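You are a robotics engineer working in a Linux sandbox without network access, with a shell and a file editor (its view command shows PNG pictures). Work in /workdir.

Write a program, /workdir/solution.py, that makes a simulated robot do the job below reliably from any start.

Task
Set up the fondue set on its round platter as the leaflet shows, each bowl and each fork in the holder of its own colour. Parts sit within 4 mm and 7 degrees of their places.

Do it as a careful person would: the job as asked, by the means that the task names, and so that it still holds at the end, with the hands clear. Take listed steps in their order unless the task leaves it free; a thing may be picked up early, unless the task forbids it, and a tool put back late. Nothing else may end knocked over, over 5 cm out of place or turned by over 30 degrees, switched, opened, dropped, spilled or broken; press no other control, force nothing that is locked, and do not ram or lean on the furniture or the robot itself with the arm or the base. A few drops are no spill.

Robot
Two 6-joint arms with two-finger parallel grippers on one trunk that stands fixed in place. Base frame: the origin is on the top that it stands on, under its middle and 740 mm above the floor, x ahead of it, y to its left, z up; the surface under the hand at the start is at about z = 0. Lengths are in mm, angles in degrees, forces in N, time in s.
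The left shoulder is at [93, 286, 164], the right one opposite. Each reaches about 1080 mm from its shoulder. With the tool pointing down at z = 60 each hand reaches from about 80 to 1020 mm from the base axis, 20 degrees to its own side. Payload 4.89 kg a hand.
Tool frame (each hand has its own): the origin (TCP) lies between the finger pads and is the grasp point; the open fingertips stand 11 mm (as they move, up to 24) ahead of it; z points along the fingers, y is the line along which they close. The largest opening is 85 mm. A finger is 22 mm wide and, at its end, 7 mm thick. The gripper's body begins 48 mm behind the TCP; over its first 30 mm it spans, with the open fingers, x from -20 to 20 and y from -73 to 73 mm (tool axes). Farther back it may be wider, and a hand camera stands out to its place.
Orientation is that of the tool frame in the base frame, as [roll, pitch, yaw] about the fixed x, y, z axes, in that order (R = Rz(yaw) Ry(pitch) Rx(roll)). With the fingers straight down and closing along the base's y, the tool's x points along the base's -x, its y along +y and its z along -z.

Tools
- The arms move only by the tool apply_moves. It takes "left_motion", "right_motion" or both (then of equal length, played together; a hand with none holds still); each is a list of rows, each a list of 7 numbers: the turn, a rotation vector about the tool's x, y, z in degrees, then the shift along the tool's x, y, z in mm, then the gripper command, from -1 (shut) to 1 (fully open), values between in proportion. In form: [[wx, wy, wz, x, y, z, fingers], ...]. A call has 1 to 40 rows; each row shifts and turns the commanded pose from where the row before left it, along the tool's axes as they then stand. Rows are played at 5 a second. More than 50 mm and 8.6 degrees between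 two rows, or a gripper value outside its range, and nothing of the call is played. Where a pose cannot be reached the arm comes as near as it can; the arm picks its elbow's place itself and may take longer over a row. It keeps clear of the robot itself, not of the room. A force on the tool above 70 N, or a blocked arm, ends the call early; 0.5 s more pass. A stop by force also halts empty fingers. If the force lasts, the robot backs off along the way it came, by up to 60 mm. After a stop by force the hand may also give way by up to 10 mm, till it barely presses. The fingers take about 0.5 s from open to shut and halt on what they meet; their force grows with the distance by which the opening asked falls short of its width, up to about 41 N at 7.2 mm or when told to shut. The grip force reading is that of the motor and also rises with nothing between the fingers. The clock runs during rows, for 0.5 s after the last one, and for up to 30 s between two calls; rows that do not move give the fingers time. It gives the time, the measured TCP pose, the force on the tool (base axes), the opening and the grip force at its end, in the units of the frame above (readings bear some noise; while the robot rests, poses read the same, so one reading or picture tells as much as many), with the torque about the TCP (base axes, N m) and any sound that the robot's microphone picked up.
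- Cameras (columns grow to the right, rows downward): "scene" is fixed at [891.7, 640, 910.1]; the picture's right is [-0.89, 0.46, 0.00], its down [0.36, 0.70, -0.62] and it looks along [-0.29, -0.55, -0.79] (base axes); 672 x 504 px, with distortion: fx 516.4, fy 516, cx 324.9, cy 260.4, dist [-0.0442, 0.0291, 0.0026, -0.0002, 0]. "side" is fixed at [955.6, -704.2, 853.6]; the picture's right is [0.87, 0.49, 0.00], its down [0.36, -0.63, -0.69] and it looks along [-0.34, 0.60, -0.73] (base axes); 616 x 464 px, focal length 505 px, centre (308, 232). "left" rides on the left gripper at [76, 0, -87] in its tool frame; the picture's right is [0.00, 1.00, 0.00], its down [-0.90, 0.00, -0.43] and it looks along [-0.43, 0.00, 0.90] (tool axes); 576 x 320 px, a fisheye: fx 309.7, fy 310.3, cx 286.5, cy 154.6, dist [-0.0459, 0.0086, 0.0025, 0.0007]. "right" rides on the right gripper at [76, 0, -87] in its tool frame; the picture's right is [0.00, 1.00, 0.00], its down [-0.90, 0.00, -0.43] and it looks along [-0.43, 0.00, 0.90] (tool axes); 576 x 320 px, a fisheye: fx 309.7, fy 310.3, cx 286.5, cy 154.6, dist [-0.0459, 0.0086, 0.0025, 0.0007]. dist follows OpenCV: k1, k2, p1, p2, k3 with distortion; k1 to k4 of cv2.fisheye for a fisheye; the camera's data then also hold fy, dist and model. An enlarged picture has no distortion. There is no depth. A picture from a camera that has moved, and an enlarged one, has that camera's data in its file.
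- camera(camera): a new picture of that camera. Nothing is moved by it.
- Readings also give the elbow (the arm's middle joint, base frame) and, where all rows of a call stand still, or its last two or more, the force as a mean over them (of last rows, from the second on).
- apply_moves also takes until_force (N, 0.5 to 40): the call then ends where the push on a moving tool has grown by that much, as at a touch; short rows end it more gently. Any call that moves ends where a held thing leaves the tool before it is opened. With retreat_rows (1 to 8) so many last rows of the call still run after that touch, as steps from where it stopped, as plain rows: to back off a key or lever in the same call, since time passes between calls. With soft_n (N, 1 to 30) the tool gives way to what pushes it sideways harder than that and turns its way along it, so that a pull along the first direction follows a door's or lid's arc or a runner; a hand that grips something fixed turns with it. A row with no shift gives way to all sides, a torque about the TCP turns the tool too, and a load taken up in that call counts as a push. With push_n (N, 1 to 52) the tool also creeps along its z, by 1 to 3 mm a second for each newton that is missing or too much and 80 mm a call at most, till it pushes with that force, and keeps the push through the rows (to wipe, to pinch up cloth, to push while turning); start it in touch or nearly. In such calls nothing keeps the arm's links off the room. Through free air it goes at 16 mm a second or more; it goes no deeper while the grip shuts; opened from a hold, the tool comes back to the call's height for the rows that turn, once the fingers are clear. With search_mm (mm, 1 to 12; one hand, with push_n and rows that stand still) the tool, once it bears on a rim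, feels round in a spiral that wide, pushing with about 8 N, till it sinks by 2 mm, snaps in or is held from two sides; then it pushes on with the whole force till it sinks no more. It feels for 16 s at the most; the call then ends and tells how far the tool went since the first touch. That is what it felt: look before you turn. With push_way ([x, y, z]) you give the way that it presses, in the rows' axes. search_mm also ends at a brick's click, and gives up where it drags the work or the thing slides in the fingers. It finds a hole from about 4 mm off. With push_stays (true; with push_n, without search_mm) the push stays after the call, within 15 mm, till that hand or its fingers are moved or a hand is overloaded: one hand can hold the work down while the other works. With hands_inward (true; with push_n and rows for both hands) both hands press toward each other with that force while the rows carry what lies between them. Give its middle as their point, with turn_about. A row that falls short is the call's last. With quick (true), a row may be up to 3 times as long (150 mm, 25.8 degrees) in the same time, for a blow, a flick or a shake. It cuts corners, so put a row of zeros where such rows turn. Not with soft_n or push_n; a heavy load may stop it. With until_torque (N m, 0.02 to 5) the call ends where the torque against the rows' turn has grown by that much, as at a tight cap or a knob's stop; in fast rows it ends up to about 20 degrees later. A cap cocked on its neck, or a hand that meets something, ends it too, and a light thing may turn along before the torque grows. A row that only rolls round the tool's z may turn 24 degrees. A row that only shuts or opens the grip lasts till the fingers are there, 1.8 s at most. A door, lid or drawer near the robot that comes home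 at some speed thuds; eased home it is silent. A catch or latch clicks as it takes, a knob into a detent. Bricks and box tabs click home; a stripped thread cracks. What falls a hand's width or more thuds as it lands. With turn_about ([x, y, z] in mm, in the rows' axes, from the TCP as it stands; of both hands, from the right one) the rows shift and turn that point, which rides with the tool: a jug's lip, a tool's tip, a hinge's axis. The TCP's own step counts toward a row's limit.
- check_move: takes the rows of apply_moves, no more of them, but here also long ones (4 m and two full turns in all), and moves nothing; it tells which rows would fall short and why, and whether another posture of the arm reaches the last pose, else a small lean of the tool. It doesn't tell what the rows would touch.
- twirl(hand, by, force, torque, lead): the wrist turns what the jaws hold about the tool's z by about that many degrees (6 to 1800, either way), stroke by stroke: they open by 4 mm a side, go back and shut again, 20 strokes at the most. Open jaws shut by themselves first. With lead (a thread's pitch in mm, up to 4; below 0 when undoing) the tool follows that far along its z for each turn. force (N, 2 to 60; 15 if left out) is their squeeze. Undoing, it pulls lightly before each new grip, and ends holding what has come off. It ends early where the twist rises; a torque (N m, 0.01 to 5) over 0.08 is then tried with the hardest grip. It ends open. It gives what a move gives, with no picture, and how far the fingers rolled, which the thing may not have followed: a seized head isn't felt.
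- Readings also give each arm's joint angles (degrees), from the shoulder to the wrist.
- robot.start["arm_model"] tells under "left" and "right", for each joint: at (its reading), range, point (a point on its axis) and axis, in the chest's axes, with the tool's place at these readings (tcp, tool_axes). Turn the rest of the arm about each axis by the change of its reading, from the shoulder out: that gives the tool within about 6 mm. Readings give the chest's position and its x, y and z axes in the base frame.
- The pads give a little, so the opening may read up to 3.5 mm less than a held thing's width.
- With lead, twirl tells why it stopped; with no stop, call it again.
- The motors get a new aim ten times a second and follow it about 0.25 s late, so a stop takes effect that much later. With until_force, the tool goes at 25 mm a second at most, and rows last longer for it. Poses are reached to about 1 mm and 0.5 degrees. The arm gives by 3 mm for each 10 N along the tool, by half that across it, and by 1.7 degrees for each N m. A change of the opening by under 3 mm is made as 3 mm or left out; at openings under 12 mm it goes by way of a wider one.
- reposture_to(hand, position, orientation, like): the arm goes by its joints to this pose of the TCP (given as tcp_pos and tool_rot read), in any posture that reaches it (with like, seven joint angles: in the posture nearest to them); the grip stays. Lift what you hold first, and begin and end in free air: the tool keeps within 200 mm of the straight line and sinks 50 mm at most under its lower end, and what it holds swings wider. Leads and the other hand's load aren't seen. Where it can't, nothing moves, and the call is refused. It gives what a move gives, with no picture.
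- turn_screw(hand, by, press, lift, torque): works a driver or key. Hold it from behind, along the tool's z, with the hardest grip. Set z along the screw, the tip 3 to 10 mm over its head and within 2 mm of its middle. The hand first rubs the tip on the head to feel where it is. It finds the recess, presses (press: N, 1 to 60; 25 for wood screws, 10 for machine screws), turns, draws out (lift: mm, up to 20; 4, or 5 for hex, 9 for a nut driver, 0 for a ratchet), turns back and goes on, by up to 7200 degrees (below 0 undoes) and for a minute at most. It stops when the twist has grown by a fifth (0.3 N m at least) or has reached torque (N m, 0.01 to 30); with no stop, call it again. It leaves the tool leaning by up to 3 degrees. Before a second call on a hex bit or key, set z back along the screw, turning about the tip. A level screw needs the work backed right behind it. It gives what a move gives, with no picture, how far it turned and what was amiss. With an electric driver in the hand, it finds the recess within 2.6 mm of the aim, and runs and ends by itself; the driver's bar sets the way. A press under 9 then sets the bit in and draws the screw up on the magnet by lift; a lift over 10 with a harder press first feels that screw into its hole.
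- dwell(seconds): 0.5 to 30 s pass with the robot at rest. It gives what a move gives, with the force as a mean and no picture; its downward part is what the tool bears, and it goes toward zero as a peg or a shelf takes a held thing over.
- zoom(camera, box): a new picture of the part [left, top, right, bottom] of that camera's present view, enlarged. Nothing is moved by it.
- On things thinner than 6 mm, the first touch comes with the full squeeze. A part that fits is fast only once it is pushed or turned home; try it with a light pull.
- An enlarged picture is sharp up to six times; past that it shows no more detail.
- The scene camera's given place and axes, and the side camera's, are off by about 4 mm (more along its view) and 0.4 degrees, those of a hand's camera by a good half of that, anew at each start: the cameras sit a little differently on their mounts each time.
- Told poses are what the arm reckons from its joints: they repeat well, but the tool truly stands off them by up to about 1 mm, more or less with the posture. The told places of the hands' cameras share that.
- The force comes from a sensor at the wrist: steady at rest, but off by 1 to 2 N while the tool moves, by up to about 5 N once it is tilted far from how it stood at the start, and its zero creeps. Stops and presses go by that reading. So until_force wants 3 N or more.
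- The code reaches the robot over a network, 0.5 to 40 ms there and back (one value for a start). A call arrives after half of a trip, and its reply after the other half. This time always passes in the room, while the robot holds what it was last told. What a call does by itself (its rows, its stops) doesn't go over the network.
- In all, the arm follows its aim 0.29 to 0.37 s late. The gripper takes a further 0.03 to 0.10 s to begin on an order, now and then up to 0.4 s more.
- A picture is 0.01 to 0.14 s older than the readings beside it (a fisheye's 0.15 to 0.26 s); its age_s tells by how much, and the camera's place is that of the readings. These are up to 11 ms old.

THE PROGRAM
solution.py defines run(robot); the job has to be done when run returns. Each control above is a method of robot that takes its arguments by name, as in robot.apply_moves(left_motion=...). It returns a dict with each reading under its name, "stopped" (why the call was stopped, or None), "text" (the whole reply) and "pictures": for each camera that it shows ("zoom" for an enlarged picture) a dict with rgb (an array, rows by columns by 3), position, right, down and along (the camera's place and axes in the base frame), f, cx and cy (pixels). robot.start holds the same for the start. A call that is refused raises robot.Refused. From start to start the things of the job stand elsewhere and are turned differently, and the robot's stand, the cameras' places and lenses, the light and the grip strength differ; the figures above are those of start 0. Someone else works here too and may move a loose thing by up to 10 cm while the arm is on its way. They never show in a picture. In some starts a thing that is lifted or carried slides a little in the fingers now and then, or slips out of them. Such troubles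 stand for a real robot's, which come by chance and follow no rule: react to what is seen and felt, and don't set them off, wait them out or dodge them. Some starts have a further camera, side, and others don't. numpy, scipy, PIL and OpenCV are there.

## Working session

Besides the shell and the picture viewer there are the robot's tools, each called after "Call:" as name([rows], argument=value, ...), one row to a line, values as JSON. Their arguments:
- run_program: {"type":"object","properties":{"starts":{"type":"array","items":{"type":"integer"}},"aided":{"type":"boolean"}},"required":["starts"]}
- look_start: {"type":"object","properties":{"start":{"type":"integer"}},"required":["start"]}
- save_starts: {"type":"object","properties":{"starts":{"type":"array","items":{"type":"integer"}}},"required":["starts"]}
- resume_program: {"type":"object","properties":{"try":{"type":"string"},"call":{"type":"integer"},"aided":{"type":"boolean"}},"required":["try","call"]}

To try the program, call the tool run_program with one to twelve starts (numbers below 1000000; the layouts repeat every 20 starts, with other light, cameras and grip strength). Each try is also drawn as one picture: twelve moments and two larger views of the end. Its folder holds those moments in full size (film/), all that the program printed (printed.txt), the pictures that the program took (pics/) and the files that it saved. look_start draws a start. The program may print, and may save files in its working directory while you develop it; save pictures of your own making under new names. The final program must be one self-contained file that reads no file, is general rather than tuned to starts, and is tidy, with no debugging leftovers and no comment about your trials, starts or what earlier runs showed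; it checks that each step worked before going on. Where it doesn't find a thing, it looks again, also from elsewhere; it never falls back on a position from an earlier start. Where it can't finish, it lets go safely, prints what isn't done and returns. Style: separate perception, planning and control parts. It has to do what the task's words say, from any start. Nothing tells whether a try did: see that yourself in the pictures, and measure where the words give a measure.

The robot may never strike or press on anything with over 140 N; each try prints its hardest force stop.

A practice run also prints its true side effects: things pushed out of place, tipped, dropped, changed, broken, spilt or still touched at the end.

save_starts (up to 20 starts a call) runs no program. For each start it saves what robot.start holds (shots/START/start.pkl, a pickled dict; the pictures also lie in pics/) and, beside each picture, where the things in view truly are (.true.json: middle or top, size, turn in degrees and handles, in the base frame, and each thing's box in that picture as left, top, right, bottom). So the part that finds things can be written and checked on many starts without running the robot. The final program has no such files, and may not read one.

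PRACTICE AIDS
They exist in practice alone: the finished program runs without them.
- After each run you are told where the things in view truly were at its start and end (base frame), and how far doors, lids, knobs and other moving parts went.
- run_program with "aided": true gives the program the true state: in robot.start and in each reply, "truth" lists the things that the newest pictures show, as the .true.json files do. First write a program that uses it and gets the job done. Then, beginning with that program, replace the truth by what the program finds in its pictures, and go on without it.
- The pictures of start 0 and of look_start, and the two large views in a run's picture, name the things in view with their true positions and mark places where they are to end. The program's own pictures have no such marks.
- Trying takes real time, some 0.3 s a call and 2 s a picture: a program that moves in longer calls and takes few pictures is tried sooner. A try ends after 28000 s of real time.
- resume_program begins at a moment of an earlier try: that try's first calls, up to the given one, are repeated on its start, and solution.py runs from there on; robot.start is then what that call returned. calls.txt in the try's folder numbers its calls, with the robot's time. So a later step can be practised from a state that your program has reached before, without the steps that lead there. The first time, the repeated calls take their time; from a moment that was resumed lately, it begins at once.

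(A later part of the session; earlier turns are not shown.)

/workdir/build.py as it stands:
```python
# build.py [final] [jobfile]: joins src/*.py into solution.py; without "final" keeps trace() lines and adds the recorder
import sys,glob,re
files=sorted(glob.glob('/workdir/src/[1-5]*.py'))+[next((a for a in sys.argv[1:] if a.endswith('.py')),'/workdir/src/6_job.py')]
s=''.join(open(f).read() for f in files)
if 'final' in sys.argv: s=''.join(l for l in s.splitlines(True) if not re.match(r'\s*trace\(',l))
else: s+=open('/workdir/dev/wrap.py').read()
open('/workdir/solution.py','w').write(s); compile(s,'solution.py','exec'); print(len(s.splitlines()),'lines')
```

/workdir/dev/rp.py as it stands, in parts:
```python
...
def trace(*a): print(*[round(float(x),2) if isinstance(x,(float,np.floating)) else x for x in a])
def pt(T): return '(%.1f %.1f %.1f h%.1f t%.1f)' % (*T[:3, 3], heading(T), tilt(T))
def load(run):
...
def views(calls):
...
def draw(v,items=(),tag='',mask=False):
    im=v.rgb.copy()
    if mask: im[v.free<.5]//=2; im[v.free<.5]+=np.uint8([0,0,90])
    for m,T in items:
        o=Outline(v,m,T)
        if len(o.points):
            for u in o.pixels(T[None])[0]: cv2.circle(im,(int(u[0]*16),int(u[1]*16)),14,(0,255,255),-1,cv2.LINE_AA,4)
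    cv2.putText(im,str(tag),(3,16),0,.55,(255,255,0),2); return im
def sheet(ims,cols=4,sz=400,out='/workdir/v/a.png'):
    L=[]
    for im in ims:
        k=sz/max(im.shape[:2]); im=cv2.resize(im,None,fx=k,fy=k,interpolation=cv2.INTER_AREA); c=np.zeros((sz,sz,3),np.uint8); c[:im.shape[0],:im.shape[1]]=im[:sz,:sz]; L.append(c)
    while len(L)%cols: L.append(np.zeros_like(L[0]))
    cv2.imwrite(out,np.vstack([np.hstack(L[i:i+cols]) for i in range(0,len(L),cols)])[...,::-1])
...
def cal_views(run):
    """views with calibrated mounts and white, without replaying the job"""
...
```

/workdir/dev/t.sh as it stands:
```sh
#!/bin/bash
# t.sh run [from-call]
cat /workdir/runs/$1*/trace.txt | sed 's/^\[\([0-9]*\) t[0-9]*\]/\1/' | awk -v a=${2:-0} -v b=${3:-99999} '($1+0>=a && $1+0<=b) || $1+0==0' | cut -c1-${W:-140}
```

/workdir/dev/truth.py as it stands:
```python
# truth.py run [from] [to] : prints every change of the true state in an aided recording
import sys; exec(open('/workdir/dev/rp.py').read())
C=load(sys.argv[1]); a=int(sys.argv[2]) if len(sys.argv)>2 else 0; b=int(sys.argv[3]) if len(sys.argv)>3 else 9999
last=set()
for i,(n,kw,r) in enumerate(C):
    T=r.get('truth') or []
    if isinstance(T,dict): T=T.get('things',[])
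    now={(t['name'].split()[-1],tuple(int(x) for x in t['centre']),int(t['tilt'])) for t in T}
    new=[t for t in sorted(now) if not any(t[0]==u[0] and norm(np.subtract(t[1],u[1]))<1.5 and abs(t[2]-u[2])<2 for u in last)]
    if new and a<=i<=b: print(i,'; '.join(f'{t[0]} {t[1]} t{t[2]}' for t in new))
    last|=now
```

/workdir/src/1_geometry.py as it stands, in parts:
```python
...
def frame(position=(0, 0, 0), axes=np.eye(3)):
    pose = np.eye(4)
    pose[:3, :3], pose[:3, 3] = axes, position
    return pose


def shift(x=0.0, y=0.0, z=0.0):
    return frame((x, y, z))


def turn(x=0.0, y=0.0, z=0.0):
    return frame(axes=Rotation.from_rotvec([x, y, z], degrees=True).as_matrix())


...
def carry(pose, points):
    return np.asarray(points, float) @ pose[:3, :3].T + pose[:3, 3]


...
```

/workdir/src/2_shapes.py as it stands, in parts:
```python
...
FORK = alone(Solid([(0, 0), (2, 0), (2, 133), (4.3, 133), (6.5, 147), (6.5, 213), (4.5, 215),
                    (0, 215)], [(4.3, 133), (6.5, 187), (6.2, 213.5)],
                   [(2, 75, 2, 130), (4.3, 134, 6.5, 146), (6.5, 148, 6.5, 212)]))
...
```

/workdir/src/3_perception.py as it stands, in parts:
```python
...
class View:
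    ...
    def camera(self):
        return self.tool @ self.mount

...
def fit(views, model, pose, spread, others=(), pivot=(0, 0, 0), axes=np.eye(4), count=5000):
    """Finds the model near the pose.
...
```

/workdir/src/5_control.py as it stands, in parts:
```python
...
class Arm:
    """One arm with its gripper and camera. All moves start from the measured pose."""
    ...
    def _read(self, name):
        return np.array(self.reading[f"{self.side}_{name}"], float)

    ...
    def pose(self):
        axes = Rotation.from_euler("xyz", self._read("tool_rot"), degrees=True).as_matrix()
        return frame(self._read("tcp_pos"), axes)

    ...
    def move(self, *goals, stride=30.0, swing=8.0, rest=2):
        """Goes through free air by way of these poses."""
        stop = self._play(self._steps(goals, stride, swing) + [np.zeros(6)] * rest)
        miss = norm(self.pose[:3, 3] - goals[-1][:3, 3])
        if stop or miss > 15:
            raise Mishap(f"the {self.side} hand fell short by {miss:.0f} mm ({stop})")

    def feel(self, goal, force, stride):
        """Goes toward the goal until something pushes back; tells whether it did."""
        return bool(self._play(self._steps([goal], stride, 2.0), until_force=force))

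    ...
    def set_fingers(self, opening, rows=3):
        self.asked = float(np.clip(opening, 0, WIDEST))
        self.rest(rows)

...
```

```bash
cd /workdir && python3 - <<'E'
exec(open('dev/rp.py').read())
for run,ks in (('018',(7,8)),('017',(7,8,12,13)),('014_start7',(168,169,170,171))):
    C=load(run)
    for k in ks:
        n,kw,r=C[k]; print('==',run,k,n,{a:(b if not a.endswith('motion') else (len(b),b[0][-1])) for a,b in kw.items()}); print(r['text'][:700])
E
cat runs/018_start7/printed.txt | tail -20
```

```text
== 018 7 apply_moves {'left_motion': (5, -0.9529411764705882)}
time: 322.1
left_tcp_pos: [578.7, 72.5, 94.3]
left_tool_rot: [-179.9, -0.4, 104.7]
left_force: [0.6, 0.2, -1.3]
left_mean force: [0.71, -0.09, -1.3]
left_moment: [-0.16, 0.02, 0.01]
left_grip_width: 14.0
left_grip_force: 36.1
left_joint angles: [21.6, 25.2, 0.0, 97.4, 122.3, 90.3, -53.8]
left_elbow: [226.1, 347.2, 547.9]
right_tcp_pos: [481.5, -479.8, 359.8]
right_tool_rot: [-179.8, -25.7, 179.9]
right_force: [-0.1, 0.4, 0.5]
right_mean force: [0.05, 0.28, 0.59]
right_moment: [-0.02, -0.06, 0.02]
right_grip_width: 85.3
right_grip_force: 0.1
right_joint angles: [-21.0, 4.1, 0.0, 81.4, 61.4, 99.1, -19.0]
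right_elbow: [91.0, -423.9, 588.0]
left joints allow a turn about the tool's z of: [120.0,
== 018 8 apply_moves {'left_motion': (4, -0.48235294117647054)}
time: 323.7
left_tcp_pos: [578.7, 72.5, 94.3]
left_tool_rot: [-179.9, -0.4, 104.7]
left_force: [0.7, 0.9, -0.4]
left_mean force: [0.39, 0.72, -0.48]
left_moment: [-0.14, 0.08, 0.01]
left_grip_width: 21.6
left_grip_force: 0.1
left_joint angles: [21.6, 25.3, 0.0, 97.4, 122.3, 90.3, -53.8]
left_elbow: [226.1, 347.2, 547.9]
right_tcp_pos: [481.5, -479.8, 359.9]
right_tool_rot: [-179.8, -25.7, 179.9]
right_force: [0.1, 0.2, 0.4]
right_mean force: [0.06, 0.29, 0.6]
right_moment: [0.0, -0.02, 0.01]
right_grip_width: 85.3
right_grip_force: 0.0
right_joint angles: [-21.0, 4.1, 0.0, 81.4, 61.4, 99.1, -19.0]
right_elbow: [91.0, -423.9, 588.0]
left joints allow a turn about the tool's z of: [120.0, -220
== 017 7 apply_moves {'left_motion': (3, -0.9529411764705882)}
time: 321.9
left_tcp_pos: [578.8, 72.6, 94.1]
left_tool_rot: [-179.6, -0.4, 104.7]
left_force: [0.2, 0.5, -1.1]
left_mean force: [-0.09, 0.42, -0.83]
left_moment: [-0.08, 0.03, 0.01]
left_grip_width: 14.0
left_grip_force: 36.1
left_joint angles: [21.5, 25.3, 0.0, 97.2, 122.0, 90.1, -53.8]
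left_elbow: [227.1, 347.2, 547.9]
right_tcp_pos: [481.5, -479.8, 359.8]
right_tool_rot: [-179.8, -25.7, 179.9]
right_force: [0.1, 0.2, 0.6]
right_mean force: [0.04, 0.28, 0.61]
right_moment: [0.0, -0.04, 0.01]
right_grip_width: 85.3
right_grip_force: 0.1
right_joint angles: [-21.0, 4.1, 0.0, 81.4, 61.4, 99.1, -19.0]
right_elbow: [91.0, -423.9, 588.0]
left joints allow a turn about the tool's z of: [120.0, -
== 017 8 apply_moves {'left_motion': (3, -0.48235294117647054)}
time: 323.3
left_tcp_pos: [578.9, 72.6, 94.6]
left_tool_rot: [-179.6, -0.4, 104.7]
left_force: [-0.2, 0.7, -0.7]
left_mean force: [-0.14, 0.57, -0.46]
left_moment: [-0.1, -0.03, 0.0]
left_grip_width: 21.6
left_grip_force: 0.1
left_joint angles: [21.4, 25.3, 0.0, 97.2, 121.9, 90.1, -53.9]
left_elbow: [227.1, 347.2, 547.9]
right_tcp_pos: [481.5, -479.8, 359.9]
right_tool_rot: [-179.8, -25.7, 179.9]
right_force: [0.1, 0.3, 0.4]
right_mean force: [0.06, 0.3, 0.59]
right_moment: [0.0, -0.02, 0.02]
right_grip_width: 85.3
right_grip_force: 0.0
right_joint angles: [-21.0, 4.1, 0.0, 81.4, 61.4, 99.1, -19.0]
right_elbow: [91.0, -423.9, 588.0]
left joints allow a turn about the tool's z of: [120.0, -22
== 017 12 apply_moves {'left_motion': (4, -0.9529411764705882)}
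time: 329.2
left_tcp_pos: [578.3, 73.6, 94.5]
left_tool_rot: [-179.7, -0.3, 104.7]
left_force: [1.5, -2.2, -0.7]
left_mean force: [1.9, -2.13, -1.27]
left_moment: [-0.27, -0.03, -0.01]
left_grip_width: 14.0
left_grip_force: 36.3
left_joint angles: [21.4, 25.1, 0.0, 97.5, 122.3, 90.1, -54.0]
left_elbow: [226.0, 348.1, 549.1]
right_tcp_pos: [481.5, -479.8, 359.9]
right_tool_rot: [-179.8, -25.7, 179.9]
right_force: [-0.2, 0.2, 0.3]
right_mean force: [0.0, 0.28, 0.55]
right_moment: [0.01, -0.05, 0.01]
right_grip_width: 85.3
right_grip_force: 0.0
right_joint angles: [-21.0, 4.1, 0.0, 81.4, 61.4, 99.1, -19.0]
right_elbow: [91.0, -423.9, 588.0]
left joints allow a turn about the tool's z of: [120.0
== 017 13 apply_moves {'left_motion': (3, -0.48235294117647054)}
time: 330.6
left_tcp_pos: [578.2, 74.2, 94.2]
left_tool_rot: [-179.7, -0.8, 104.7]
left_force: [0.8, 0.5, -0.4]
left_mean force: [0.68, 0.14, -0.34]
left_moment: [-0.07, 0.11, -0.01]
left_grip_width: 22.1
left_grip_force: 0.1
left_joint angles: [21.5, 25.2, 0.0, 97.3, 121.8, 90.5, -53.9]
left_elbow: [226.0, 347.0, 548.1]
right_tcp_pos: [481.5, -479.8, 359.9]
right_tool_rot: [-179.8, -25.7, 179.9]
right_force: [-0.2, 0.2, 0.5]
right_mean force: [0.01, 0.25, 0.58]
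right_moment: [0.01, -0.06, 0.01]
right_grip_width: 85.3
right_grip_force: 0.1
right_joint angles: [-21.0, 4.1, 0.0, 81.4, 61.4, 99.1, -19.0]
right_elbow: [91.0, -423.9, 588.0]
left joints allow a turn about the tool's z of: [120.0, 
== 014_start7 168 zoom {'camera': 'left', 'box': [180, 121, 379, 320]}
2.45 times; it has an f, cx and cy of its own
== 014_start7 169 apply_moves {'left_motion': (10, -0.9529411764705882), 'push_n': 10, 'search_mm': 4, 'push_way': [0.005235963831419578, 0.0034906035662377183, 0.9999801999887294]}
time: 324.0
left_tcp_pos: [579.8, 75.1, 90.3]
left_tool_rot: [-178.9, 0.4, 104.6]
left_force: [-0.6, -0.4, 0.5]
left_mean force: [-0.75, -0.26, 6.12]
left_moment: [-0.06, 0.11, -0.01]
left_grip_width: 14.0
left_grip_force: 36.2
left_joint angles: [20.8, 25.5, 0.0, 97.6, 122.4, 89.0, -54.6]
left_elbow: [228.9, 348.9, 548.1]
right_tcp_pos: [481.3, -479.9, 359.9]
right_tool_rot: [-179.8, -25.7, 179.9]
right_force: [0.0, 0.3, 0.6]
right_mean force: [0.06, 0.28, 0.59]
right_moment: [0.0, -0.04, 0.02]
right_grip_width: 85.3
right_grip_force: 0.0
right_joint angles: [-21.0, 4.1, 0.0, 81.4, 61.4, 99.1, -19.0]
right_elbow: [91.0, -424.1, 588.1]
left joints allow a turn about the tool's z of: [120.0, 
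== 014_start7 170 apply_moves {'left_motion': (3, -0.48235294117647054)}
time: 325.6
left_tcp_pos: [579.7, 75.1, 90.2]
left_tool_rot: [-178.9, 0.4, 104.6]
left_force: [0.2, 0.1, -0.3]
left_mean force: [0.39, 0.21, -0.33]
left_moment: [-0.03, 0.03, -0.01]
left_grip_width: 21.6
left_grip_force: 0.0
left_joint angles: [20.8, 25.5, 0.0, 97.6, 122.5, 89.0, -54.6]
left_elbow: [228.9, 348.9, 548.1]
right_tcp_pos: [481.3, -479.9, 359.9]
right_tool_rot: [-179.8, -25.7, 179.9]
right_force: [0.0, 0.2, 0.7]
right_mean force: [0.01, 0.25, 0.6]
right_moment: [0.0, -0.06, 0.01]
right_grip_width: 85.3
right_grip_force: 0.0
right_joint angles: [-21.0, 4.1, 0.0, 81.4, 61.4, 99.1, -19.0]
right_elbow: [91.0, -424.1, 588.1]
left joints allow a turn about the tool's z of: [120.0, -230
== 014_start7 171 apply_moves {'left_motion': (8, -0.48235294117647054)}
time: 328.1
left_tcp_pos: [579.5, 75.2, 169.1]
left_tool_rot: [-179.0, 0.5, 104.6]
left_force: [0.2, 0.7, -0.7]
left_mean force: [0.23, 0.61, -0.63]
left_moment: [-0.1, 0.02, -0.01]
left_grip_width: 21.6
left_grip_force: 0.0
left_joint angles: [20.8, 20.4, 0.0, 92.2, 112.0, 89.0, -54.6]
left_elbow: [196.2, 361.0, 562.0]
right_tcp_pos: [481.3, -479.9, 359.9]
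right_tool_rot: [-179.8, -25.7, 179.9]
right_force: [0.2, 0.1, 0.7]
right_mean force: [0.01, 0.23, 0.61]
right_moment: [0.02, -0.02, 0.01]
right_grip_width: 85.3
right_grip_force: 0.0
right_joint angles: [-21.0, 4.1, 0.0, 81.4, 61.4, 99.1, -19.0]
right_elbow: [91.0, -424.1, 588.1]
left joints allow a turn about the tool's z of: [120.0, -2
calls 91 sim 456.4 cpu 0
```

```bash
cd /workdir && cat > dev/j2.py <<'E'
def legs(r):
    T=r.get('truth') or []
    if isinstance(T,dict): T=T.get('things',[])
    return [([int(x) for x in t['centre']],t['tilt']) for t in T if t['name'].split()[-1] in('leg','platter')]
def run(robot):
    s=pickle.load(open('/workdir/shots/7/start.pkl','rb')); s.update({k:v for k,v in robot.start.items() if k!='pictures'}); robot.start=s
    arm=Arm(robot,'left'); arm.asked=2; P=arm.pose; robot.camera(camera='scene'); R=P[:3,:3]
    at=lambda dx,dy,z: frame((578.5+dx,72.8+dy,z),R)
    def load():
        r=arm.reading; return np.array(r.get('left_mean force',r['left_force'])),arm._read('moment')*10
    def enter():
        for k in range(12):
            arm.move(at(.4*np.sin(2*k),.4*np.cos(2*k),104),stride=10)
            arm.feel(at(.4*np.sin(2*k),.4*np.cos(2*k),86),5,1.5)
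            if arm.pose[2,3]<93: break
        trace('in after',k,arm.pose[:3,3],*load(),legs(arm.reading))
    for n in range(14):
        enter()
        arm.set_fingers(22,3); trace('    open',*load(),legs(arm.reading))
        c=legs(arm.reading)[0][0]
        if abs(c[1]-14)+abs(c[0]-545)>2: return
        arm.move(at(0,0,90.3),stride=3); arm.set_fingers(2,4)
E
python3 build.py dev/j2.py; python3 - <<'E'
exec(open('/workdir/dev/rp.py').read())
C=load('018'); print(C[8][2]['truth'])
E
```

```text
1068 lines
[{'name': 'fondue platter', 'centre': [538.0, 13.0, 41.0], 'size': [300.0, 300.0, 82.0], 'yaw': 91.0, 'tilt': 0, 'foot_top_z': [0.0, 82.0]}, {'name': 'burner cup', 'centre': [539.0, 14.0, 39.0], 'size': [56.0, 56.0, 34.0], 'yaw': 76.0, 'tilt': 0, 'foot_top_z': [22.0, 56.0]}, {'name': 'fuel gel tin', 'centre': [538.0, 15.0, 37.0], 'size': [46.0, 46.0, 21.0], 'yaw': 83.0, 'tilt': 0, 'foot_top_z': [26.0, 47.0]}, {'name': 'burner crown', 'centre': [539.0, 15.0, 58.0], 'size': [58.0, 55.0, 16.0], 'yaw': 66.0, 'tilt': 0, 'foot_top_z': [50.0, 66.0]}, {'name': 'trivet leg', 'centre': [457.0, 67.0, 29.0], 'size': [14.0, 14.0, 92.0], 'yaw': 10.0, 'tilt': 90, 'foot_top_z': [20.0, 38.0]}, {'name': 'trivet leg', 'centre': [540.0, 131.0, 29.0], 'size': [14.0, 14.0, 92.0], 'yaw': 11.0, 'tilt': 90, 'foot_top_z': [21.0, 37.0]}, {'name': 'trivet leg', 'centre': [607.0, -98.0, 29.0], 'size': [14.0, 14.0, 92.0], 'yaw': 30.0, 'tilt': 90, 'foot_top_z': [19.0, 39.0]}, {'name': 'trivet ring', 'centre': [637.0, -257.0, 17.0], 'size': [148.0, 152.0, 9.0], 'yaw': 91.0, 'tilt': 0, 'foot_top_z': [12.0, 21.0]}, {'name': 'fondue pan', 'centre': [482.0, -370.0, 48.0], 'size': [184.0, 144.0, 72.0], 'yaw': 136.0, 'tilt': 0, 'foot_top_z': [12.0, 84.0]}, {'name': 'splash guard', 'centre': [465.0, 355.0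, 25.0], 'size': [152.0, 148.0, 26.0], 'yaw': 90.0, 'tilt': 0, 'foot_top_z': [12.0, 38.0]}, {'name': 'sauce bowl', 'centre': [507.0, 214.0, 30.0], 'size': [56.0, 53.0, 35.0], 'yaw': 90.0, 'tilt': 0, 'foot_top_z': [12.0, 47.0]}, {'name': 'fondue fork', 'centre': [629.0, 442.0, 119.0], 'size': [13.0, 13.0, 215.0], 'yaw': 90.0, 'tilt': 5, 'foot_top_z': [12.0, 227.0]}, {'name': 'sauce bowl', 'centre': [588.0, 354.0, 30.0], 'size': [56.0, 53.0, 35.0], 'yaw': 111.0, 'tilt': 0, 'foot_top_z': [12.0, 47.0]}, {'name': 'fondue fork', 'centre': [553.0, 442.0, 119.0], 'size': [13.0, 13.0, 215.0], 'yaw': 90.0, 'tilt': 5, 'foot_top_z': [12.0, 227.0]}, {'name': 'sauce bowl', 'centre': [680.0, 214.0, 30.0], 'size': [56.0, 53.0, 35.0], 'yaw': 90.0, 'tilt': 0, 'foot_top_z': [12.0, 47.0]}, {'name': 'fondue fork', 'centre': [705.0, 442.0, 119.0], 'size': [13.0, 13.0, 215.0], 'yaw': 90.0, 'tilt': 5, 'foot_top_z': [12.0, 227.0]}]
```

Call:
resume_program(try="014_start7", call=166, aided=true)

```text
start 7: the program ran to its end; ended at 313 s after 0 calls; force stops 0; side effects: fo leg1 is still touched; picture: runs/019_start7/film.png
truly, at the start (base frame, mm): fondue platter middle [545.0, 14.0, 41.0], turned 90.0 degrees; burner cup middle [426.0, -214.0, 29.0], turned 91.0 degrees; fuel gel tin middle [512.0, -194.0, 23.0], turned 74.0 degrees; burner crown middle [729.0, -435.0, 18.0], turned -14.0 degrees; trivet leg middle [680.0, 292.0, 59.0], turned 90.0 degrees; trivet leg middle [680.0, 338.0, 59.0], turned 90.0 degrees; trivet leg middle [680.0, 384.0, 59.0], turned 90.0 degrees; trivet ring middle [637.0, -257.0, 17.0], turned 91.0 degrees; fondue pan middle [482.0, -370.0, 48.0], turned 136.0 degrees; splash guard middle [465.0, 355.0, 25.0], turned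 90.0 degrees; sauce bowl middle [507.0, 214.0, 30.0], turned 90.0 degrees; fondue fork middle [629.0, 442.0, 119.0], turned 90.0 degrees; sauce bowl middle [588.0, 354.0, 30.0], turned 111.0 degrees; fondue fork middle [553.0, 442.0, 119.0], turned 90.0 degrees; sauce bowl middle [680.0, 214.0, 30.0], turned 90.0 degrees; fondue fork middle [705.0, 442.0, 119.0], turned 90.0 degrees
truly, at the end (base frame, mm): fondue platter middle [545.0, 14.0, 41.0], turned 90.0 degrees; burner cup middle [545.0, 14.0, 39.0], turned 75.0 degrees; fuel gel tin middle [544.0, 14.0, 37.0], turned 89.0 degrees; burner crown middle [545.0, 14.0, 58.0], turned 63.0 degrees; trivet leg middle [476.0, 14.0, 69.0], turned 105.0 degrees; trivet leg middle [578.0, 75.0, 85.0], turned 30.0 degrees; trivet leg middle [579.0, -44.0, 69.0], turned -45.0 degrees; trivet ring middle [637.0, -257.0, 17.0], turned 91.0 degrees; fondue pan middle [482.0, -370.0, 48.0], turned 136.0 degrees; splash guard middle [465.0, 355.0, 25.0], turned 90.0 degrees; sauce bowl middle [507.0, 214.0, 30.0], turned 90.0 degrees; fondue fork middle [629.0, 442.0, 119.0], turned 90.0 degrees; sauce bowl middle [588.0, 354.0, 30.0], turned 111.0 degrees; fondue fork middle [553.0, 442.0, 119.0], turned 90.0 degrees; sauce bowl middle [680.0, 214.0, 30.0], turned 90.0 degrees; fondue fork middle [705.0, 442.0, 119.0], turned 90.0 degrees
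Traceback (most recent call last):
  File "solution.py", line 1066, in run
    try: _run(_REC[0])
         ~~~~^^^^^^^^^
  File "solution.py", line 1023, in run
    s=pickle.load(open('/workdir/shots/7/start.pkl','rb')); s.update({k:v for k,v in robot.start.items() if k!='pictures'}); robot.start=s
      ^^^^^^
NameError: name 'pickle' is not defined. Did you forget to import 'pickle'?
calls 0 sim 0 cpu 0
```

```bash
cd /workdir; W=200 dev/t.sh 019
```

```text
(no output)
```

```bash
cd /workdir && sed -i '1i import pickle' dev/j2.py && python3 build.py dev/j2.py
```

```text
1069 lines
```

Call:
resume_program(try="014_start7", call=166, aided=true)

```text
start 7: the program ran to its end; ended at 435 s after 73 calls; force stops 0; side effects: fo leg1 is still touched; picture: runs/020_start7/film.png
truly, at the start (base frame, mm): fondue platter middle [545.0, 14.0, 41.0], turned 90.0 degrees; burner cup middle [426.0, -214.0, 29.0], turned 91.0 degrees; fuel gel tin middle [512.0, -194.0, 23.0], turned 74.0 degrees; burner crown middle [729.0, -435.0, 18.0], turned -14.0 degrees; trivet leg middle [680.0, 292.0, 59.0], turned 90.0 degrees; trivet leg middle [680.0, 338.0, 59.0], turned 90.0 degrees; trivet leg middle [680.0, 384.0, 59.0], turned 90.0 degrees; trivet ring middle [637.0, -257.0, 17.0], turned 91.0 degrees; fondue pan middle [482.0, -370.0, 48.0], turned 136.0 degrees; splash guard middle [465.0, 355.0, 25.0], turned 90.0 degrees; sauce bowl middle [507.0, 214.0, 30.0], turned 90.0 degrees; fondue fork middle [629.0, 442.0, 119.0], turned 90.0 degrees; sauce bowl middle [588.0, 354.0, 30.0], turned 111.0 degrees; fondue fork middle [553.0, 442.0, 119.0], turned 90.0 degrees; sauce bowl middle [680.0, 214.0, 30.0], turned 90.0 degrees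; fondue fork middle [705.0, 442.0, 119.0], turned 90.0 degrees
truly, at the end (base frame, mm): fondue platter middle [545.0, 14.0, 41.0], turned 90.0 degrees; burner cup middle [544.0, 14.0, 39.0], turned 75.0 degrees; fuel gel tin middle [544.0, 14.0, 37.0], turned 89.0 degrees; burner crown middle [545.0, 14.0, 58.0], turned 63.0 degrees; trivet leg middle [476.0, 14.0, 69.0], turned 105.0 degrees; trivet leg middle [578.0, 74.0, 69.0], turned 27.0 degrees; trivet leg middle [579.0, -44.0, 69.0], turned -45.0 degrees; trivet ring middle [637.0, -257.0, 17.0], turned 91.0 degrees; fondue pan middle [482.0, -370.0, 48.0], turned 136.0 degrees; splash guard middle [465.0, 355.0, 25.0], turned 90.0 degrees; sauce bowl middle [507.0, 214.0, 30.0], turned 90.0 degrees; fondue fork middle [629.0, 442.0, 119.0], turned 90.0 degrees; sauce bowl middle [588.0, 354.0, 30.0], turned 111.0 degrees; fondue fork middle [553.0, 442.0, 119.0], turned 90.0 degrees; sauce bowl middle [680.0, 214.0, 30.0], turned 90.0 degrees; fondue fork middle [705.0, 442.0, 119.0], turned 90.0 degrees
calls 73 sim 435.5 cpu 0
```

```bash
cd /workdir; W=200 dev/t.sh 020
```

```text
3 in after 0 [579.1  72.8  90.2] [-0.3  0.4 -0.3] [-0.8 -0.3  0.1] [([545, 14, 41], 0), ([476, 14, 69], 0), ([579, 74, 69], 0), ([579, -44, 69], 0)]
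4     open [ 0.1  0.7 -0.6] [-1.5  0.   0. ] [([545, 14, 41], 0), ([476, 14, 69], 0), ([579, 74, 69], 0), ([579, -44, 69], 0)]
8 in after 0 [579.1  72.8  90.2] [0.1 1.  0.8] [-1.8  0.8  0.3] [([545, 14, 41], 0), ([476, 14, 69], 0), ([579, 74, 69], 0), ([579, -44, 69], 0)]
9     open [0.2 1.1 0.5] [-1.6  0.5  0.3] [([545, 14, 41], 0), ([476, 14, 69], 0), ([579, 74, 69], 0), ([579, -44, 69], 0)]
13 in after 0 [578.6  73.1  90.4] [ 0.3 -0.6  0.5] [-0.8  0.4  0.2] [([545, 14, 41], 0), ([476, 14, 69], 0), ([579, 74, 69], 0), ([579, -44, 69], 0)]
14     open [ 0.7  0.1 -0.1] [-0.6  1.1  0.1] [([545, 14, 41], 0), ([476, 14, 69], 0), ([579, 74, 69], 0), ([579, -44, 69], 0)]
20 in after 1 [578.8  72.   90.7] [1.1 0.5 0.2] [-0.8  1.3  0.1] [([545, 14, 41], 0), ([476, 14, 69], 0), ([578, 73, 69], 1), ([579, -44, 69], 0)]
21     open [0.9 0.4 0.1] [-1.   1.1  0.1] [([545, 14, 41], 0), ([476, 14, 69], 0), ([578, 73, 69], 0), ([579, -44, 69], 0)]
25 in after 0 [578.3  73.7  90.5] [0.2 0.5 0.4] [-1.2  0.   0. ] [([545, 14, 41], 0), ([476, 14, 69], 0), ([578, 74, 69], 0), ([579, -44, 69], 0)]
26     open [0.5 0.5 0. ] [-0.8  0.3  0.1] [([545, 14, 41], 0), ([476, 14, 69], 0), ([578, 74, 69], 0), ([579, -44, 69], 0)]
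30 in after 0 [578.6  72.7  90.4] [0.1 1.2 0.1] [-1.7  0.4  0. ] [([545, 14, 41], 0), ([476, 14, 69], 0), ([578, 74, 69], 0), ([579, -44, 69], 0)]
31     open [ 0.2  1.  -0. ] [-1.3  0.1  0.1] [([545, 14, 41], 0), ([476, 14, 69], 0), ([579, 74, 69], 0), ([579, -44, 69], 0)]
35 in after 0 [578.7  73.3  90.5] [0.4 0.6 0. ] [-1.1  0.7  0.2] [([545, 14, 41], 0), ([476, 14, 69], 0), ([578, 74, 69], 0), ([579, -44, 69], 0)]
36     open [ 0.4  0.6 -0.2] [-1.   0.7  0.1] [([545, 14, 41], 0), ([476, 14, 69], 0), ([578, 74, 69], 0), ([579, -44, 69], 0)]
40 in after 0 [578.7  72.7  90.5] [0.3 0.7 0.1] [-1.1  0.5  0. ] [([545, 14, 41], 0), ([476, 14, 69], 0), ([579, 74, 69], 0), ([579, -44, 69], 0)]
41     open [ 0.5  0.6 -0.2] [-1.4  0.3  0. ] [([545, 14, 41], 0), ([476, 14, 69], 0), ([579, 73, 69], 0), ([579, -44, 69], 0)]
45 in after 0 [578.5  73.4  90.5] [0.9 0.1 0.2] [-1.3  1.4  0.1] [([545, 14, 41], 0), ([476, 14, 69], 0), ([578, 74, 69], 0), ([579, -44, 69], 0)]
46     open [0.9 0.4 0. ] [-0.8  1.1  0. ] [([545, 14, 41], 0), ([476, 14, 69], 0), ([578, 74, 69], 0), ([579, -44, 69], 0)]
50 in after 0 [579.   72.5  90.7] [0.7 1.1 0.2] [-1.8  1.1  0.1] [([545, 14, 41], 0), ([476, 14, 69], 0), ([578, 74, 69], 1), ([579, -44, 69], 0)]
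51     open [0.7 1.1 0. ] [-1.8  1.2  0.1] [([545, 14, 41], 0), ([476, 14, 69], 0), ([578, 74, 69], 0), ([579, -44, 69], 0)]
55 in after 0 [578.4  72.8  90.5] [0.1 1.  0.1] [-1.5  0.4  0. ] [([545, 14, 41], 0), ([476, 14, 69], 0), ([578, 73, 69], 0), ([579, -44, 69], 0)]
56     open [ 0.3  0.7 -0.1] [-1.1  0.6  0.1] [([545, 14, 41], 0), ([476, 14, 69], 0), ([578, 73, 69], 0), ([579, -44, 69], 0)]
60 in after 0 [578.   72.7  90.5] [0.1 0.3 0.7] [-0.4  0.3 -0.1] [([545, 14, 41], 0), ([476, 14, 69], 0), ([578, 73, 69], 0), ([579, -44, 69], 0)]
61     open [0.2 0.5 0.3] [-0.7 -0.1  0. ] [([545, 14, 41], 0), ([476, 14, 69], 0), ([578, 73, 69], 0), ([579, -44, 69], 0)]
65 in after 0 [578.7  73.3  90.6] [0.5 0.7 0.1] [-1.2  0.9  0. ] [([545, 14, 41], 0), ([476, 14, 69], 0), ([579, 73, 69], 0), ([579, -44, 69], 0)]
66     open [ 0.6  0.8 -0.3] [-1.2  0.8  0.1] [([545, 14, 41], 0), ([476, 14, 69], 0), ([579, 74, 69], 0), ([579, -44, 69], 0)]
70 in after 0 [578.1  72.5  90.8] [0.6 0.6 0. ] [-0.7  0.8  0.1] [([545, 14, 41], 0), ([476, 14, 69], 0), ([578, 74, 69], 1), ([579, -44, 69], 0)]
71     open [ 0.5  0.6 -0.3] [-1.3  1.   0.1] [([545, 14, 41], 0), ([476, 14, 69], 0), ([578, 74, 69], 0), ([579, -44, 69], 0)]
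```

```bash
cd /workdir; W=170 dev/t.sh 014_start7 105 176
```

```text
105 above [-0.2  0.8  0.2] [ 0.  -0.7 -0.3]
106 touch True
106     gap (-0.4 0.5 6.9 h75.3 t0.0) [ 0.6 -0.6  1.3]
107   held [ 0.  -0.4 -0.2] [ 0.1  0.4 -0. ] 0.51
107   held [ 0.5 -0.3 -1.1] [ 0.3  1.1 -0. ] 0.52
107     gap (-0.2 -0.0 6.9 h75.2 t0.4) [ 0.6 -0.6  1.3]
108 probed time: 194.5 left_tcp_pos: [479.1, 479.7, 357.7] left_tool_rot: [-179.7, -25.5, -179.9] left_force: [0.1, 0.0, -0.1] left_mean force: [-0.01, 0.04, -0.2] left_m
108     gap (1.0 2.6 0.9 h76.4 t1.2) [-0.2 -0.5  0.7]
113   platter (547.1 13.2 -0.3 h0.3 t0.0) [36.1 33.5]
113   verify (0.6 -0.4 0.1 h-0.0 t0.0) 0.55 0.98
113   verify (1.3 -0.6 -0.3 h-0.0 t0.6) 0.48 0.98
115 grip leg (680.7 291.8 79.7 h-60.0 t0.0) 0.16
119 inspect leg (680.6 292.3 13.2 h-0.0 t0.1) [66.2 72.2] 1.0
119   level (680.6 292.4 13.1 h-0.0 t0.0) [66.1 72.5]
121 at grip False [ 0.1 -0.   0.5] [0.6 0.7 0.1]
122   confirm (0.2 -0.3 -0.0 h0.0 t0.1) 0.64 0.99
123 closed 14.0 [0.  0.6 0.4]
124 lifted 14.0 [-0.1  1.1 -1.9]
124 seat (479.1 12.9 88.7 h-44.7 t0.2) 0.0
125 hover 14.0 [ 0.6  1.1 -1.2]
127   held [-0.6  0.8  0. ] [ 0.1 -0.3 -0. ] 0.49
127   held [-1.   0.7  0.5] [ 0.1 -0.2 -0. ] 0.53
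127   platter (545.1 14.6 0.4 h-0.0 t0.0) [44.2 41. ]
128 above [ 0.5 -0.2 -0.4] [ 0.6  0.9 -0.7]
129 touch True
129     gap (0.2 -0.3 -0.0 h-165.0 t0.1) [0.9 0.1 0.4]
129     gap (0.2 -0.3 -0.0 h-165.0 t0.1) [0.9 0.1 0.4]
134   platter (545.2 14.7 0.5 h0.1 t0.0) [41.3 58.9]
134   verify (-0.2 0.5 -0.2 h0.0 t0.0) 0.71 0.99
134   verify (-0.1 0.2 -0.7 h-0.0 t0.1) 0.72 0.99
134 grip leg (681.5 380.8 78.9 h90.0 t10.0) 4.79
138 inspect leg (680.3 384.6 12.2 h0.0 t0.2) [73.4 66.4] 1.0
138   level (680.3 384.7 12.4 h0.0 t0.0) [71.8 66.7]
140 at grip False [-0.1 -0.3  0.3] [0.5 0.5 0.1]
141   confirm (0.5 0.4 0.1 h-0.0 t0.0) 0.64 0.99
142 closed 14.0 [0.8 0.5 0.5]
143 lifted 14.0 [ 0.4  1.  -1.8]
143 seat (577.3 -42.2 90.0 h-45.2 t10.1) 0.0
144 hover 14.0 [ 0.6  1.5 -1. ]
146   held [-0.3  0.7 -0.1] [-0.  -0.2  0. ] 0.5
146   held [ 0.1  0.7 -0.4] [-0.1 -0.5  0. ] 0.51
146   platter (545.5 15.0 -0.1 h-0.0 t0.0) [39.1 40.4]
147 above [0.5 0.3 0.3] [ 0.7  0.8 -0.5]
148 touch True
148     gap (0.7 0.1 -0.1 h-75.0 t0.2) [0.5 1.2 0.1]
148     gap (0.7 0.1 -0.1 h-75.0 t0.2) [0.5 1.2 0.1]
153   platter (545.4 14.9 -0.1 h-0.1 t0.0) [40.4 45.9]
153   verify (-0.2 -0.2 -0.2 h-0.0 t0.0) 0.71 0.99
153   verify (-0.1 0.3 -0.6 h0.0 t0.1) 0.71 0.99
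153 grip leg (681.0 337.7 79.3 h-15.0 t0.0) 0.12
157 inspect leg (680.8 338.6 13.5 h-0.0 t0.1) [66.2 68.4] 1.0
157   level (680.6 338.6 13.5 h-0.0 t0.0) [65.5 68.6]
159 at grip False [-0.4 -0.  -0.2] [ 0.3  0.9 -0.1]
160   confirm (0.3 -0.1 -0.4 h-0.0 t0.1) 0.61 0.99
161 closed 14.0 [ 0.5  0.5 -0.2]
162 lifted 14.0 [ 0.6  0.7 -2.1]
162 seat (579.6 73.4 89.7 h-75.4 t0.0) 0.12
163 hover 14.0 [ 0.3  0.3 -1.1]
165   held [-0.1  0.7  0.2] [ 0.1 -0.   0. ] 0.4
165   held [-0.7  0.7  0.8] [0.1 0.3 0. ] 0.41
165   platter (545.1 14.9 0.9 h0.1 t0.0) [34.7 38.6]
166 above [ 0.4  0.1 -0.3] [ 0.9  0.9 -1.4]
167 touch True
167     gap (-0.5 -0.4 8.3 h-120.1 t0.4) [ 0.1  0.8 -1.4]
168   held [0.  0.  0.3] [ 0.  -0.1  0. ] 0.44
168   held [-0.5  0.   0.9] [ 0.1  0.2 -0. ] 0.43
168     gap (-0.6 -0.5 8.0 h-120.1 t0.5) [ 0.1  0.8 -1.4]
169 probed time: 324.0 left_tcp_pos: [579.8, 75.1, 90.3] left_tool_rot: [-178.9, 0.4, 104.6] left_force: [-0.6, -0.4, 0.5] left_mean force: [-0.75, -0.26, 6.12] left_mome
169     gap (0.8 0.2 -0.8 h-120.2 t1.3) [-0.6 -0.4  0.5]
174   platter (548.6 20.8 -0.1 h0.7 t0.0) [37.2 52.7]
174   verify (-0.5 1.8 -0.1 h-0.0 t0.0) 0.16 0.08
174   verify (-8.8 6.0 3.2 h-0.3 t8.8) 0.24 0.16
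176 grip trivet (642.3 -325.2 38.0 h1.2 t0.0) 0.1
```

```bash
cd /workdir && grep -n "fork" runs/014_start7/trace.txt | head; W=150 dev/t.sh 014_start7 | awk '/grip yellow fork/{f=1} f' | head -60
```

```text
40:[54 t88]   spot green fork (697.8 441.1 11.5 h0.0 t4.4) 0.34 0.98
41:[54 t88]   spot green fork (255.1 565.7 9.3 h-0.0 t0.0) 0.11 0.94
42:[54 t88]   spot green fork (285.5 544.3 7.6 h-0.0 t0.0) 0.1 0.85
43:[54 t88]   spot blue fork (590.2 442.9 11.8 h-0.0 t2.7) 0.32 0.99
44:[54 t88]   spot blue fork (278.9 -102.1 11.7 h0.1 t6.9) 0.19 0.0
45:[54 t88]   spot blue fork (283.5 -357.7 7.0 h-0.1 t7.3) 0.12 0.14
46:[54 t88]   spot purple fork (674.9 441.9 13.8 h0.0 t0.0) 0.27 0.99
47:[54 t88]   spot purple fork (452.5 82.2 10.8 h-0.5 t10.5) 0.23 0.0
48:[54 t88]   spot purple fork (545.1 230.3 7.2 h-0.1 t8.2) 0.03 0.04
49:[54 t88]   spot red fork (623.7 441.1 13.7 h0.0 t3.7) 0.36 0.99
341 grip yellow fork (561.1 442.2 208.7 h0.0 t4.7) 0.01
345 inspect yellow fork (547.0 444.8 10.2 h0.0 t4.2) [52.6 56.2] 0.99
347 at grip False [ 0.1 -0.6 -0.2] [ 1.3  0.7 -0.4]
348   confirm (1.0 -2.1 -0.4 h-0.0 t0.6) 0.42 0.98
349 closed 12.5 [1.5 0.7 0. ]
350 lifted 12.5 [ 1.3  1.  -1.4]
350 seat (589.2 -98.8 218.9 h-41.1 t0.2) 0.0
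351 hover 12.5 [ 1.5  0.9 -0.1]
353   held [0.  0.8 0.3] [-0.  -0.1 -0. ] 0.37
353   held [-3.3  0.6  1.1] [-0.1  2.6  0. ] 0.39
353   platter (548.8 20.7 1.3 h0.7 t0.0) [41.3 36.5]
354 above [ 0.1  0.4 -0.3] [ 1.2  0.2 -0.7]
355 touch True
355     gap (0.5 0.2 56.8 h29.9 t0.2) [1.2 0.3 0.1]
356   held [-0.   0.1  0.1] [-0. -0.  0.] 0.37
356   held [0.7 0.  5. ] [-0.  -2.8 -0. ] 0.4
356     gap (0.5 0.4 56.8 h29.9 t0.2) [1.2 0.3 0.1]
357 probed time: 699.9 left_tcp_pos: [588.6, -100.2, 276.4] left_tool_rot: [179.5, -0.1, 138.5] left_force: [1.6, 0.7, 7.4] left_mean force: [1.14, 0.
357     gap (0.5 0.5 56.0 h29.6 t0.3) [1.6 0.7 7.4]
358 hover 12.5 [1.1 0.9 0. ]
360   held [-0.3 -0.1 -0.2] [-0.   0.1  0. ] 0.37
360   held [-2.5 -0.4 -0.7] [-0.3  2.3  0. ] 0.38
360   platter (548.8 20.7 1.5 h0.7 t0.0) [39.7 36.9]
361 above [-0.   0.2  0.4] [ 1.6  0.6 -0.4]
362 touch True
362     gap (-0.8 1.1 56.1 h30.3 t0.3) [1.  1.4 0.5]
363   held [0.  0.1 0. ] [-0.   0.1 -0. ] 0.41
363   held [ 0.5 -0.   4.9] [-0.1 -2.5 -0. ] 0.42
363     gap (-1.1 1.2 56.1 h30.3 t0.4) [1.  1.4 0.5]
364 probed time: 725.8 left_tcp_pos: [589.8, -99.2, 275.9] left_tool_rot: [179.8, -0.5, 138.8] left_force: [0.2, 1.6, 8.3] left_mean force: [1.15, 1.0
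364     gap (-1.0 0.8 55.5 h30.0 t0.5) [0.2 1.6 8.3]
365 hover 12.5 [ 1.6  0.5 -0.2]
367   held [-0.3 -0.1 -0.2] [-0.  0.  0.] 0.37
367   held [-3.2 -0.2 -0.2] [-0.1  2.7  0. ] 0.39
367   platter (548.9 20.6 1.5 h0.7 t0.0) [39.5 36.7]
368 above [-0.5  0.   0. ] [ 1.1  1.2 -0.3]
369 touch True
369     gap (0.6 1.0 55.7 h30.0 t0.3) [ 1.2  1.3 -0.4]
370   held [-0. -0. -0.] [-0.   0.1  0. ] 0.41
370   held [-0.7 -0.1 -1.8] [-0.1  1.5  0. ] 0.42
370     gap (0.3 1.0 55.7 h30.0 t0.2) [ 1.2  1.3 -0.4]
371 probed time: 751.9 left_tcp_pos: [589.9, -99.6, 275.1] left_tool_rot: [179.9, -0.1, 139.2] left_force: [0.2, 1.3, 6.4] left_mean force: [1.23, 0.8
371     gap (0.7 1.1 54.9 h30.4 t0.2) [0.2 1.3 6.4]
372 hover 12.5 [1.2 0.8 0. ]
374   held [-0.3 -0.1 -0.2] [0.  0.1 0. ] 0.36
374   held [-2.  -0.1 -1.5] [ 0.1  2.1 -0. ] 0.39
374   platter (548.9 20.8 1.5 h0.7 t0.0) [39.2 36.9]
375 above [ 0.7 -0.1 -0.7] [ 0.8  0.9 -0.4]
376 touch True
376     gap (-1.1 0.7 55.6 h29.9 t0.5) [1.8 0.8 0.4]
377   held [-0.   0.1 -0. ] [-0.   0.1 -0. ] 0.42
377   held [-0.4 -0.  -2.3] [-0.1  1.4  0. ] 0.45
377     gap (-1.4 0.9 55.6 h29.9 t0.5) [1.8 0.8 0.4]
378 probed time: 778.0 left_tcp_pos: [587.1, -99.3, 274.6] left_tool_rot: [179.5, 0.0, 138.6] left_force: [2.6, 2.0, 7.0] left_mean force: [1.43, 1.14
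378     gap (-0.8 -0.2 54.7 h29.8 t0.5) [2.6 2.  7. ]
379 MISHAP yellow fork it does not go into its holder
385 grip yellow fork (561.1 442.6 206.3 h0.0 t4.2) 0.08
389 inspect yellow fork (563.6 434.1 14.6 h0.0 t2.2) [16.  25.7] 0.0
389 MISHAP yellow fork it is not where it was seen
405   spot yellow fork (707.6 346.7 3.9 h-0.2 t8.9) 0.18 0.29
```

```bash
cd /workdir && python3 dev/truth.py 014_start7 340 385 | cut -c1-200; python3 - <<'E'
exec(open('dev/rp.py').read())
C=load('014_start7'); V=views(C)
ks=[k for k in V if 342<=k<=360]; print(ks)
sheet([draw(V[k],tag=k) for k in ks],4,480)
E
```

```text
350 fork (558, 443, 196) t6
351 fork (586, -97, 209) t2
354 fork (587, -97, 197) t2
355 fork (587, -97, 189) t2
381 fork (551, 442, 197) t6
383 fork (551, 442, 189) t6
384 fork (650, 366, 18) t90
[343, 345, 348, 352, 353, 356, 359, 360]
```

View /workdir/v/a.png

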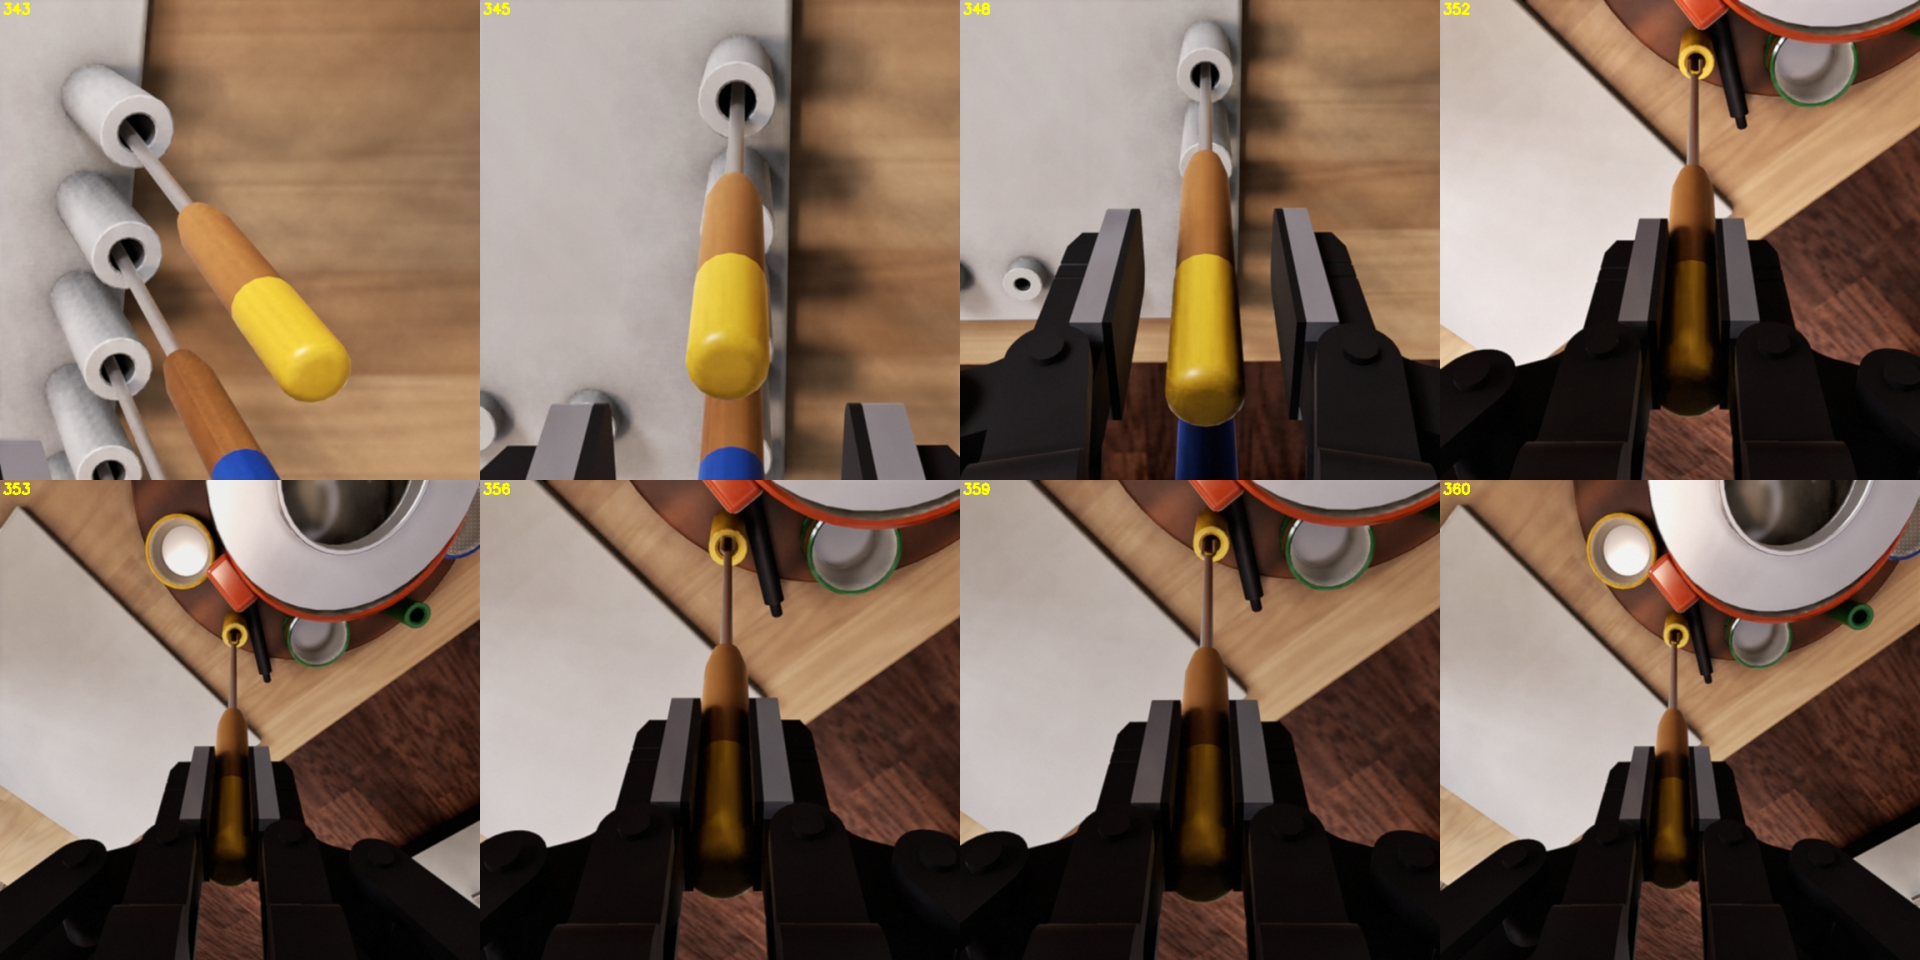

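```bash
cd /workdir && python3 - <<'E'
exec(open('dev/rp.py').read())
V,P,C=cal_views('014_start7')
T=shift(553,442,119)@turn(y=5.2)@shift(z=-107.5)
f=fit([V[343],V[345]],FORK,T,(8,8,8,6,6,0),pivot=(0,0,208),count=9000); print(pt(f.pose),f.scores,carry(f.pose,(0,0,215)))
f2=fit([V[343],V[345]],FORK,T,(2,2,2,1,1,0),pivot=(0,0,208),count=9000); print(pt(f2.pose),f2.scores,carry(f2.pose,(0,0,215)))
a=draw(V[343],[(FORK,f2.pose)]); b=draw(V[345],[(FORK,f2.pose)])
c=V[352].rgb[30:230,180:380]; d=V[356].rgb[30:230,200:400]
sheet([a,b,cv2.resize(c,None,fx=3,fy=3,interpolation=cv2.INTER_CUBIC),cv2.resize(d,None,fx=3,fy=3,interpolation=cv2.INTER_CUBIC)],2,600)
import pickle; pickle.dump({k:V[k] for k in (343,345,348,352,353,356,359,360)},open('dev/forkv.pkl','wb'))
E
```

```text
(544.1 442.3 11.6 h-0.0 t5.0) [0.45865708589553833, 0.589593768119812] [562.9  442.66 225.78]
(544.1 442.3 11.6 h-0.0 t5.0) [0.4573954641819, 0.5879339575767517] [562.91 442.65 225.81]
```

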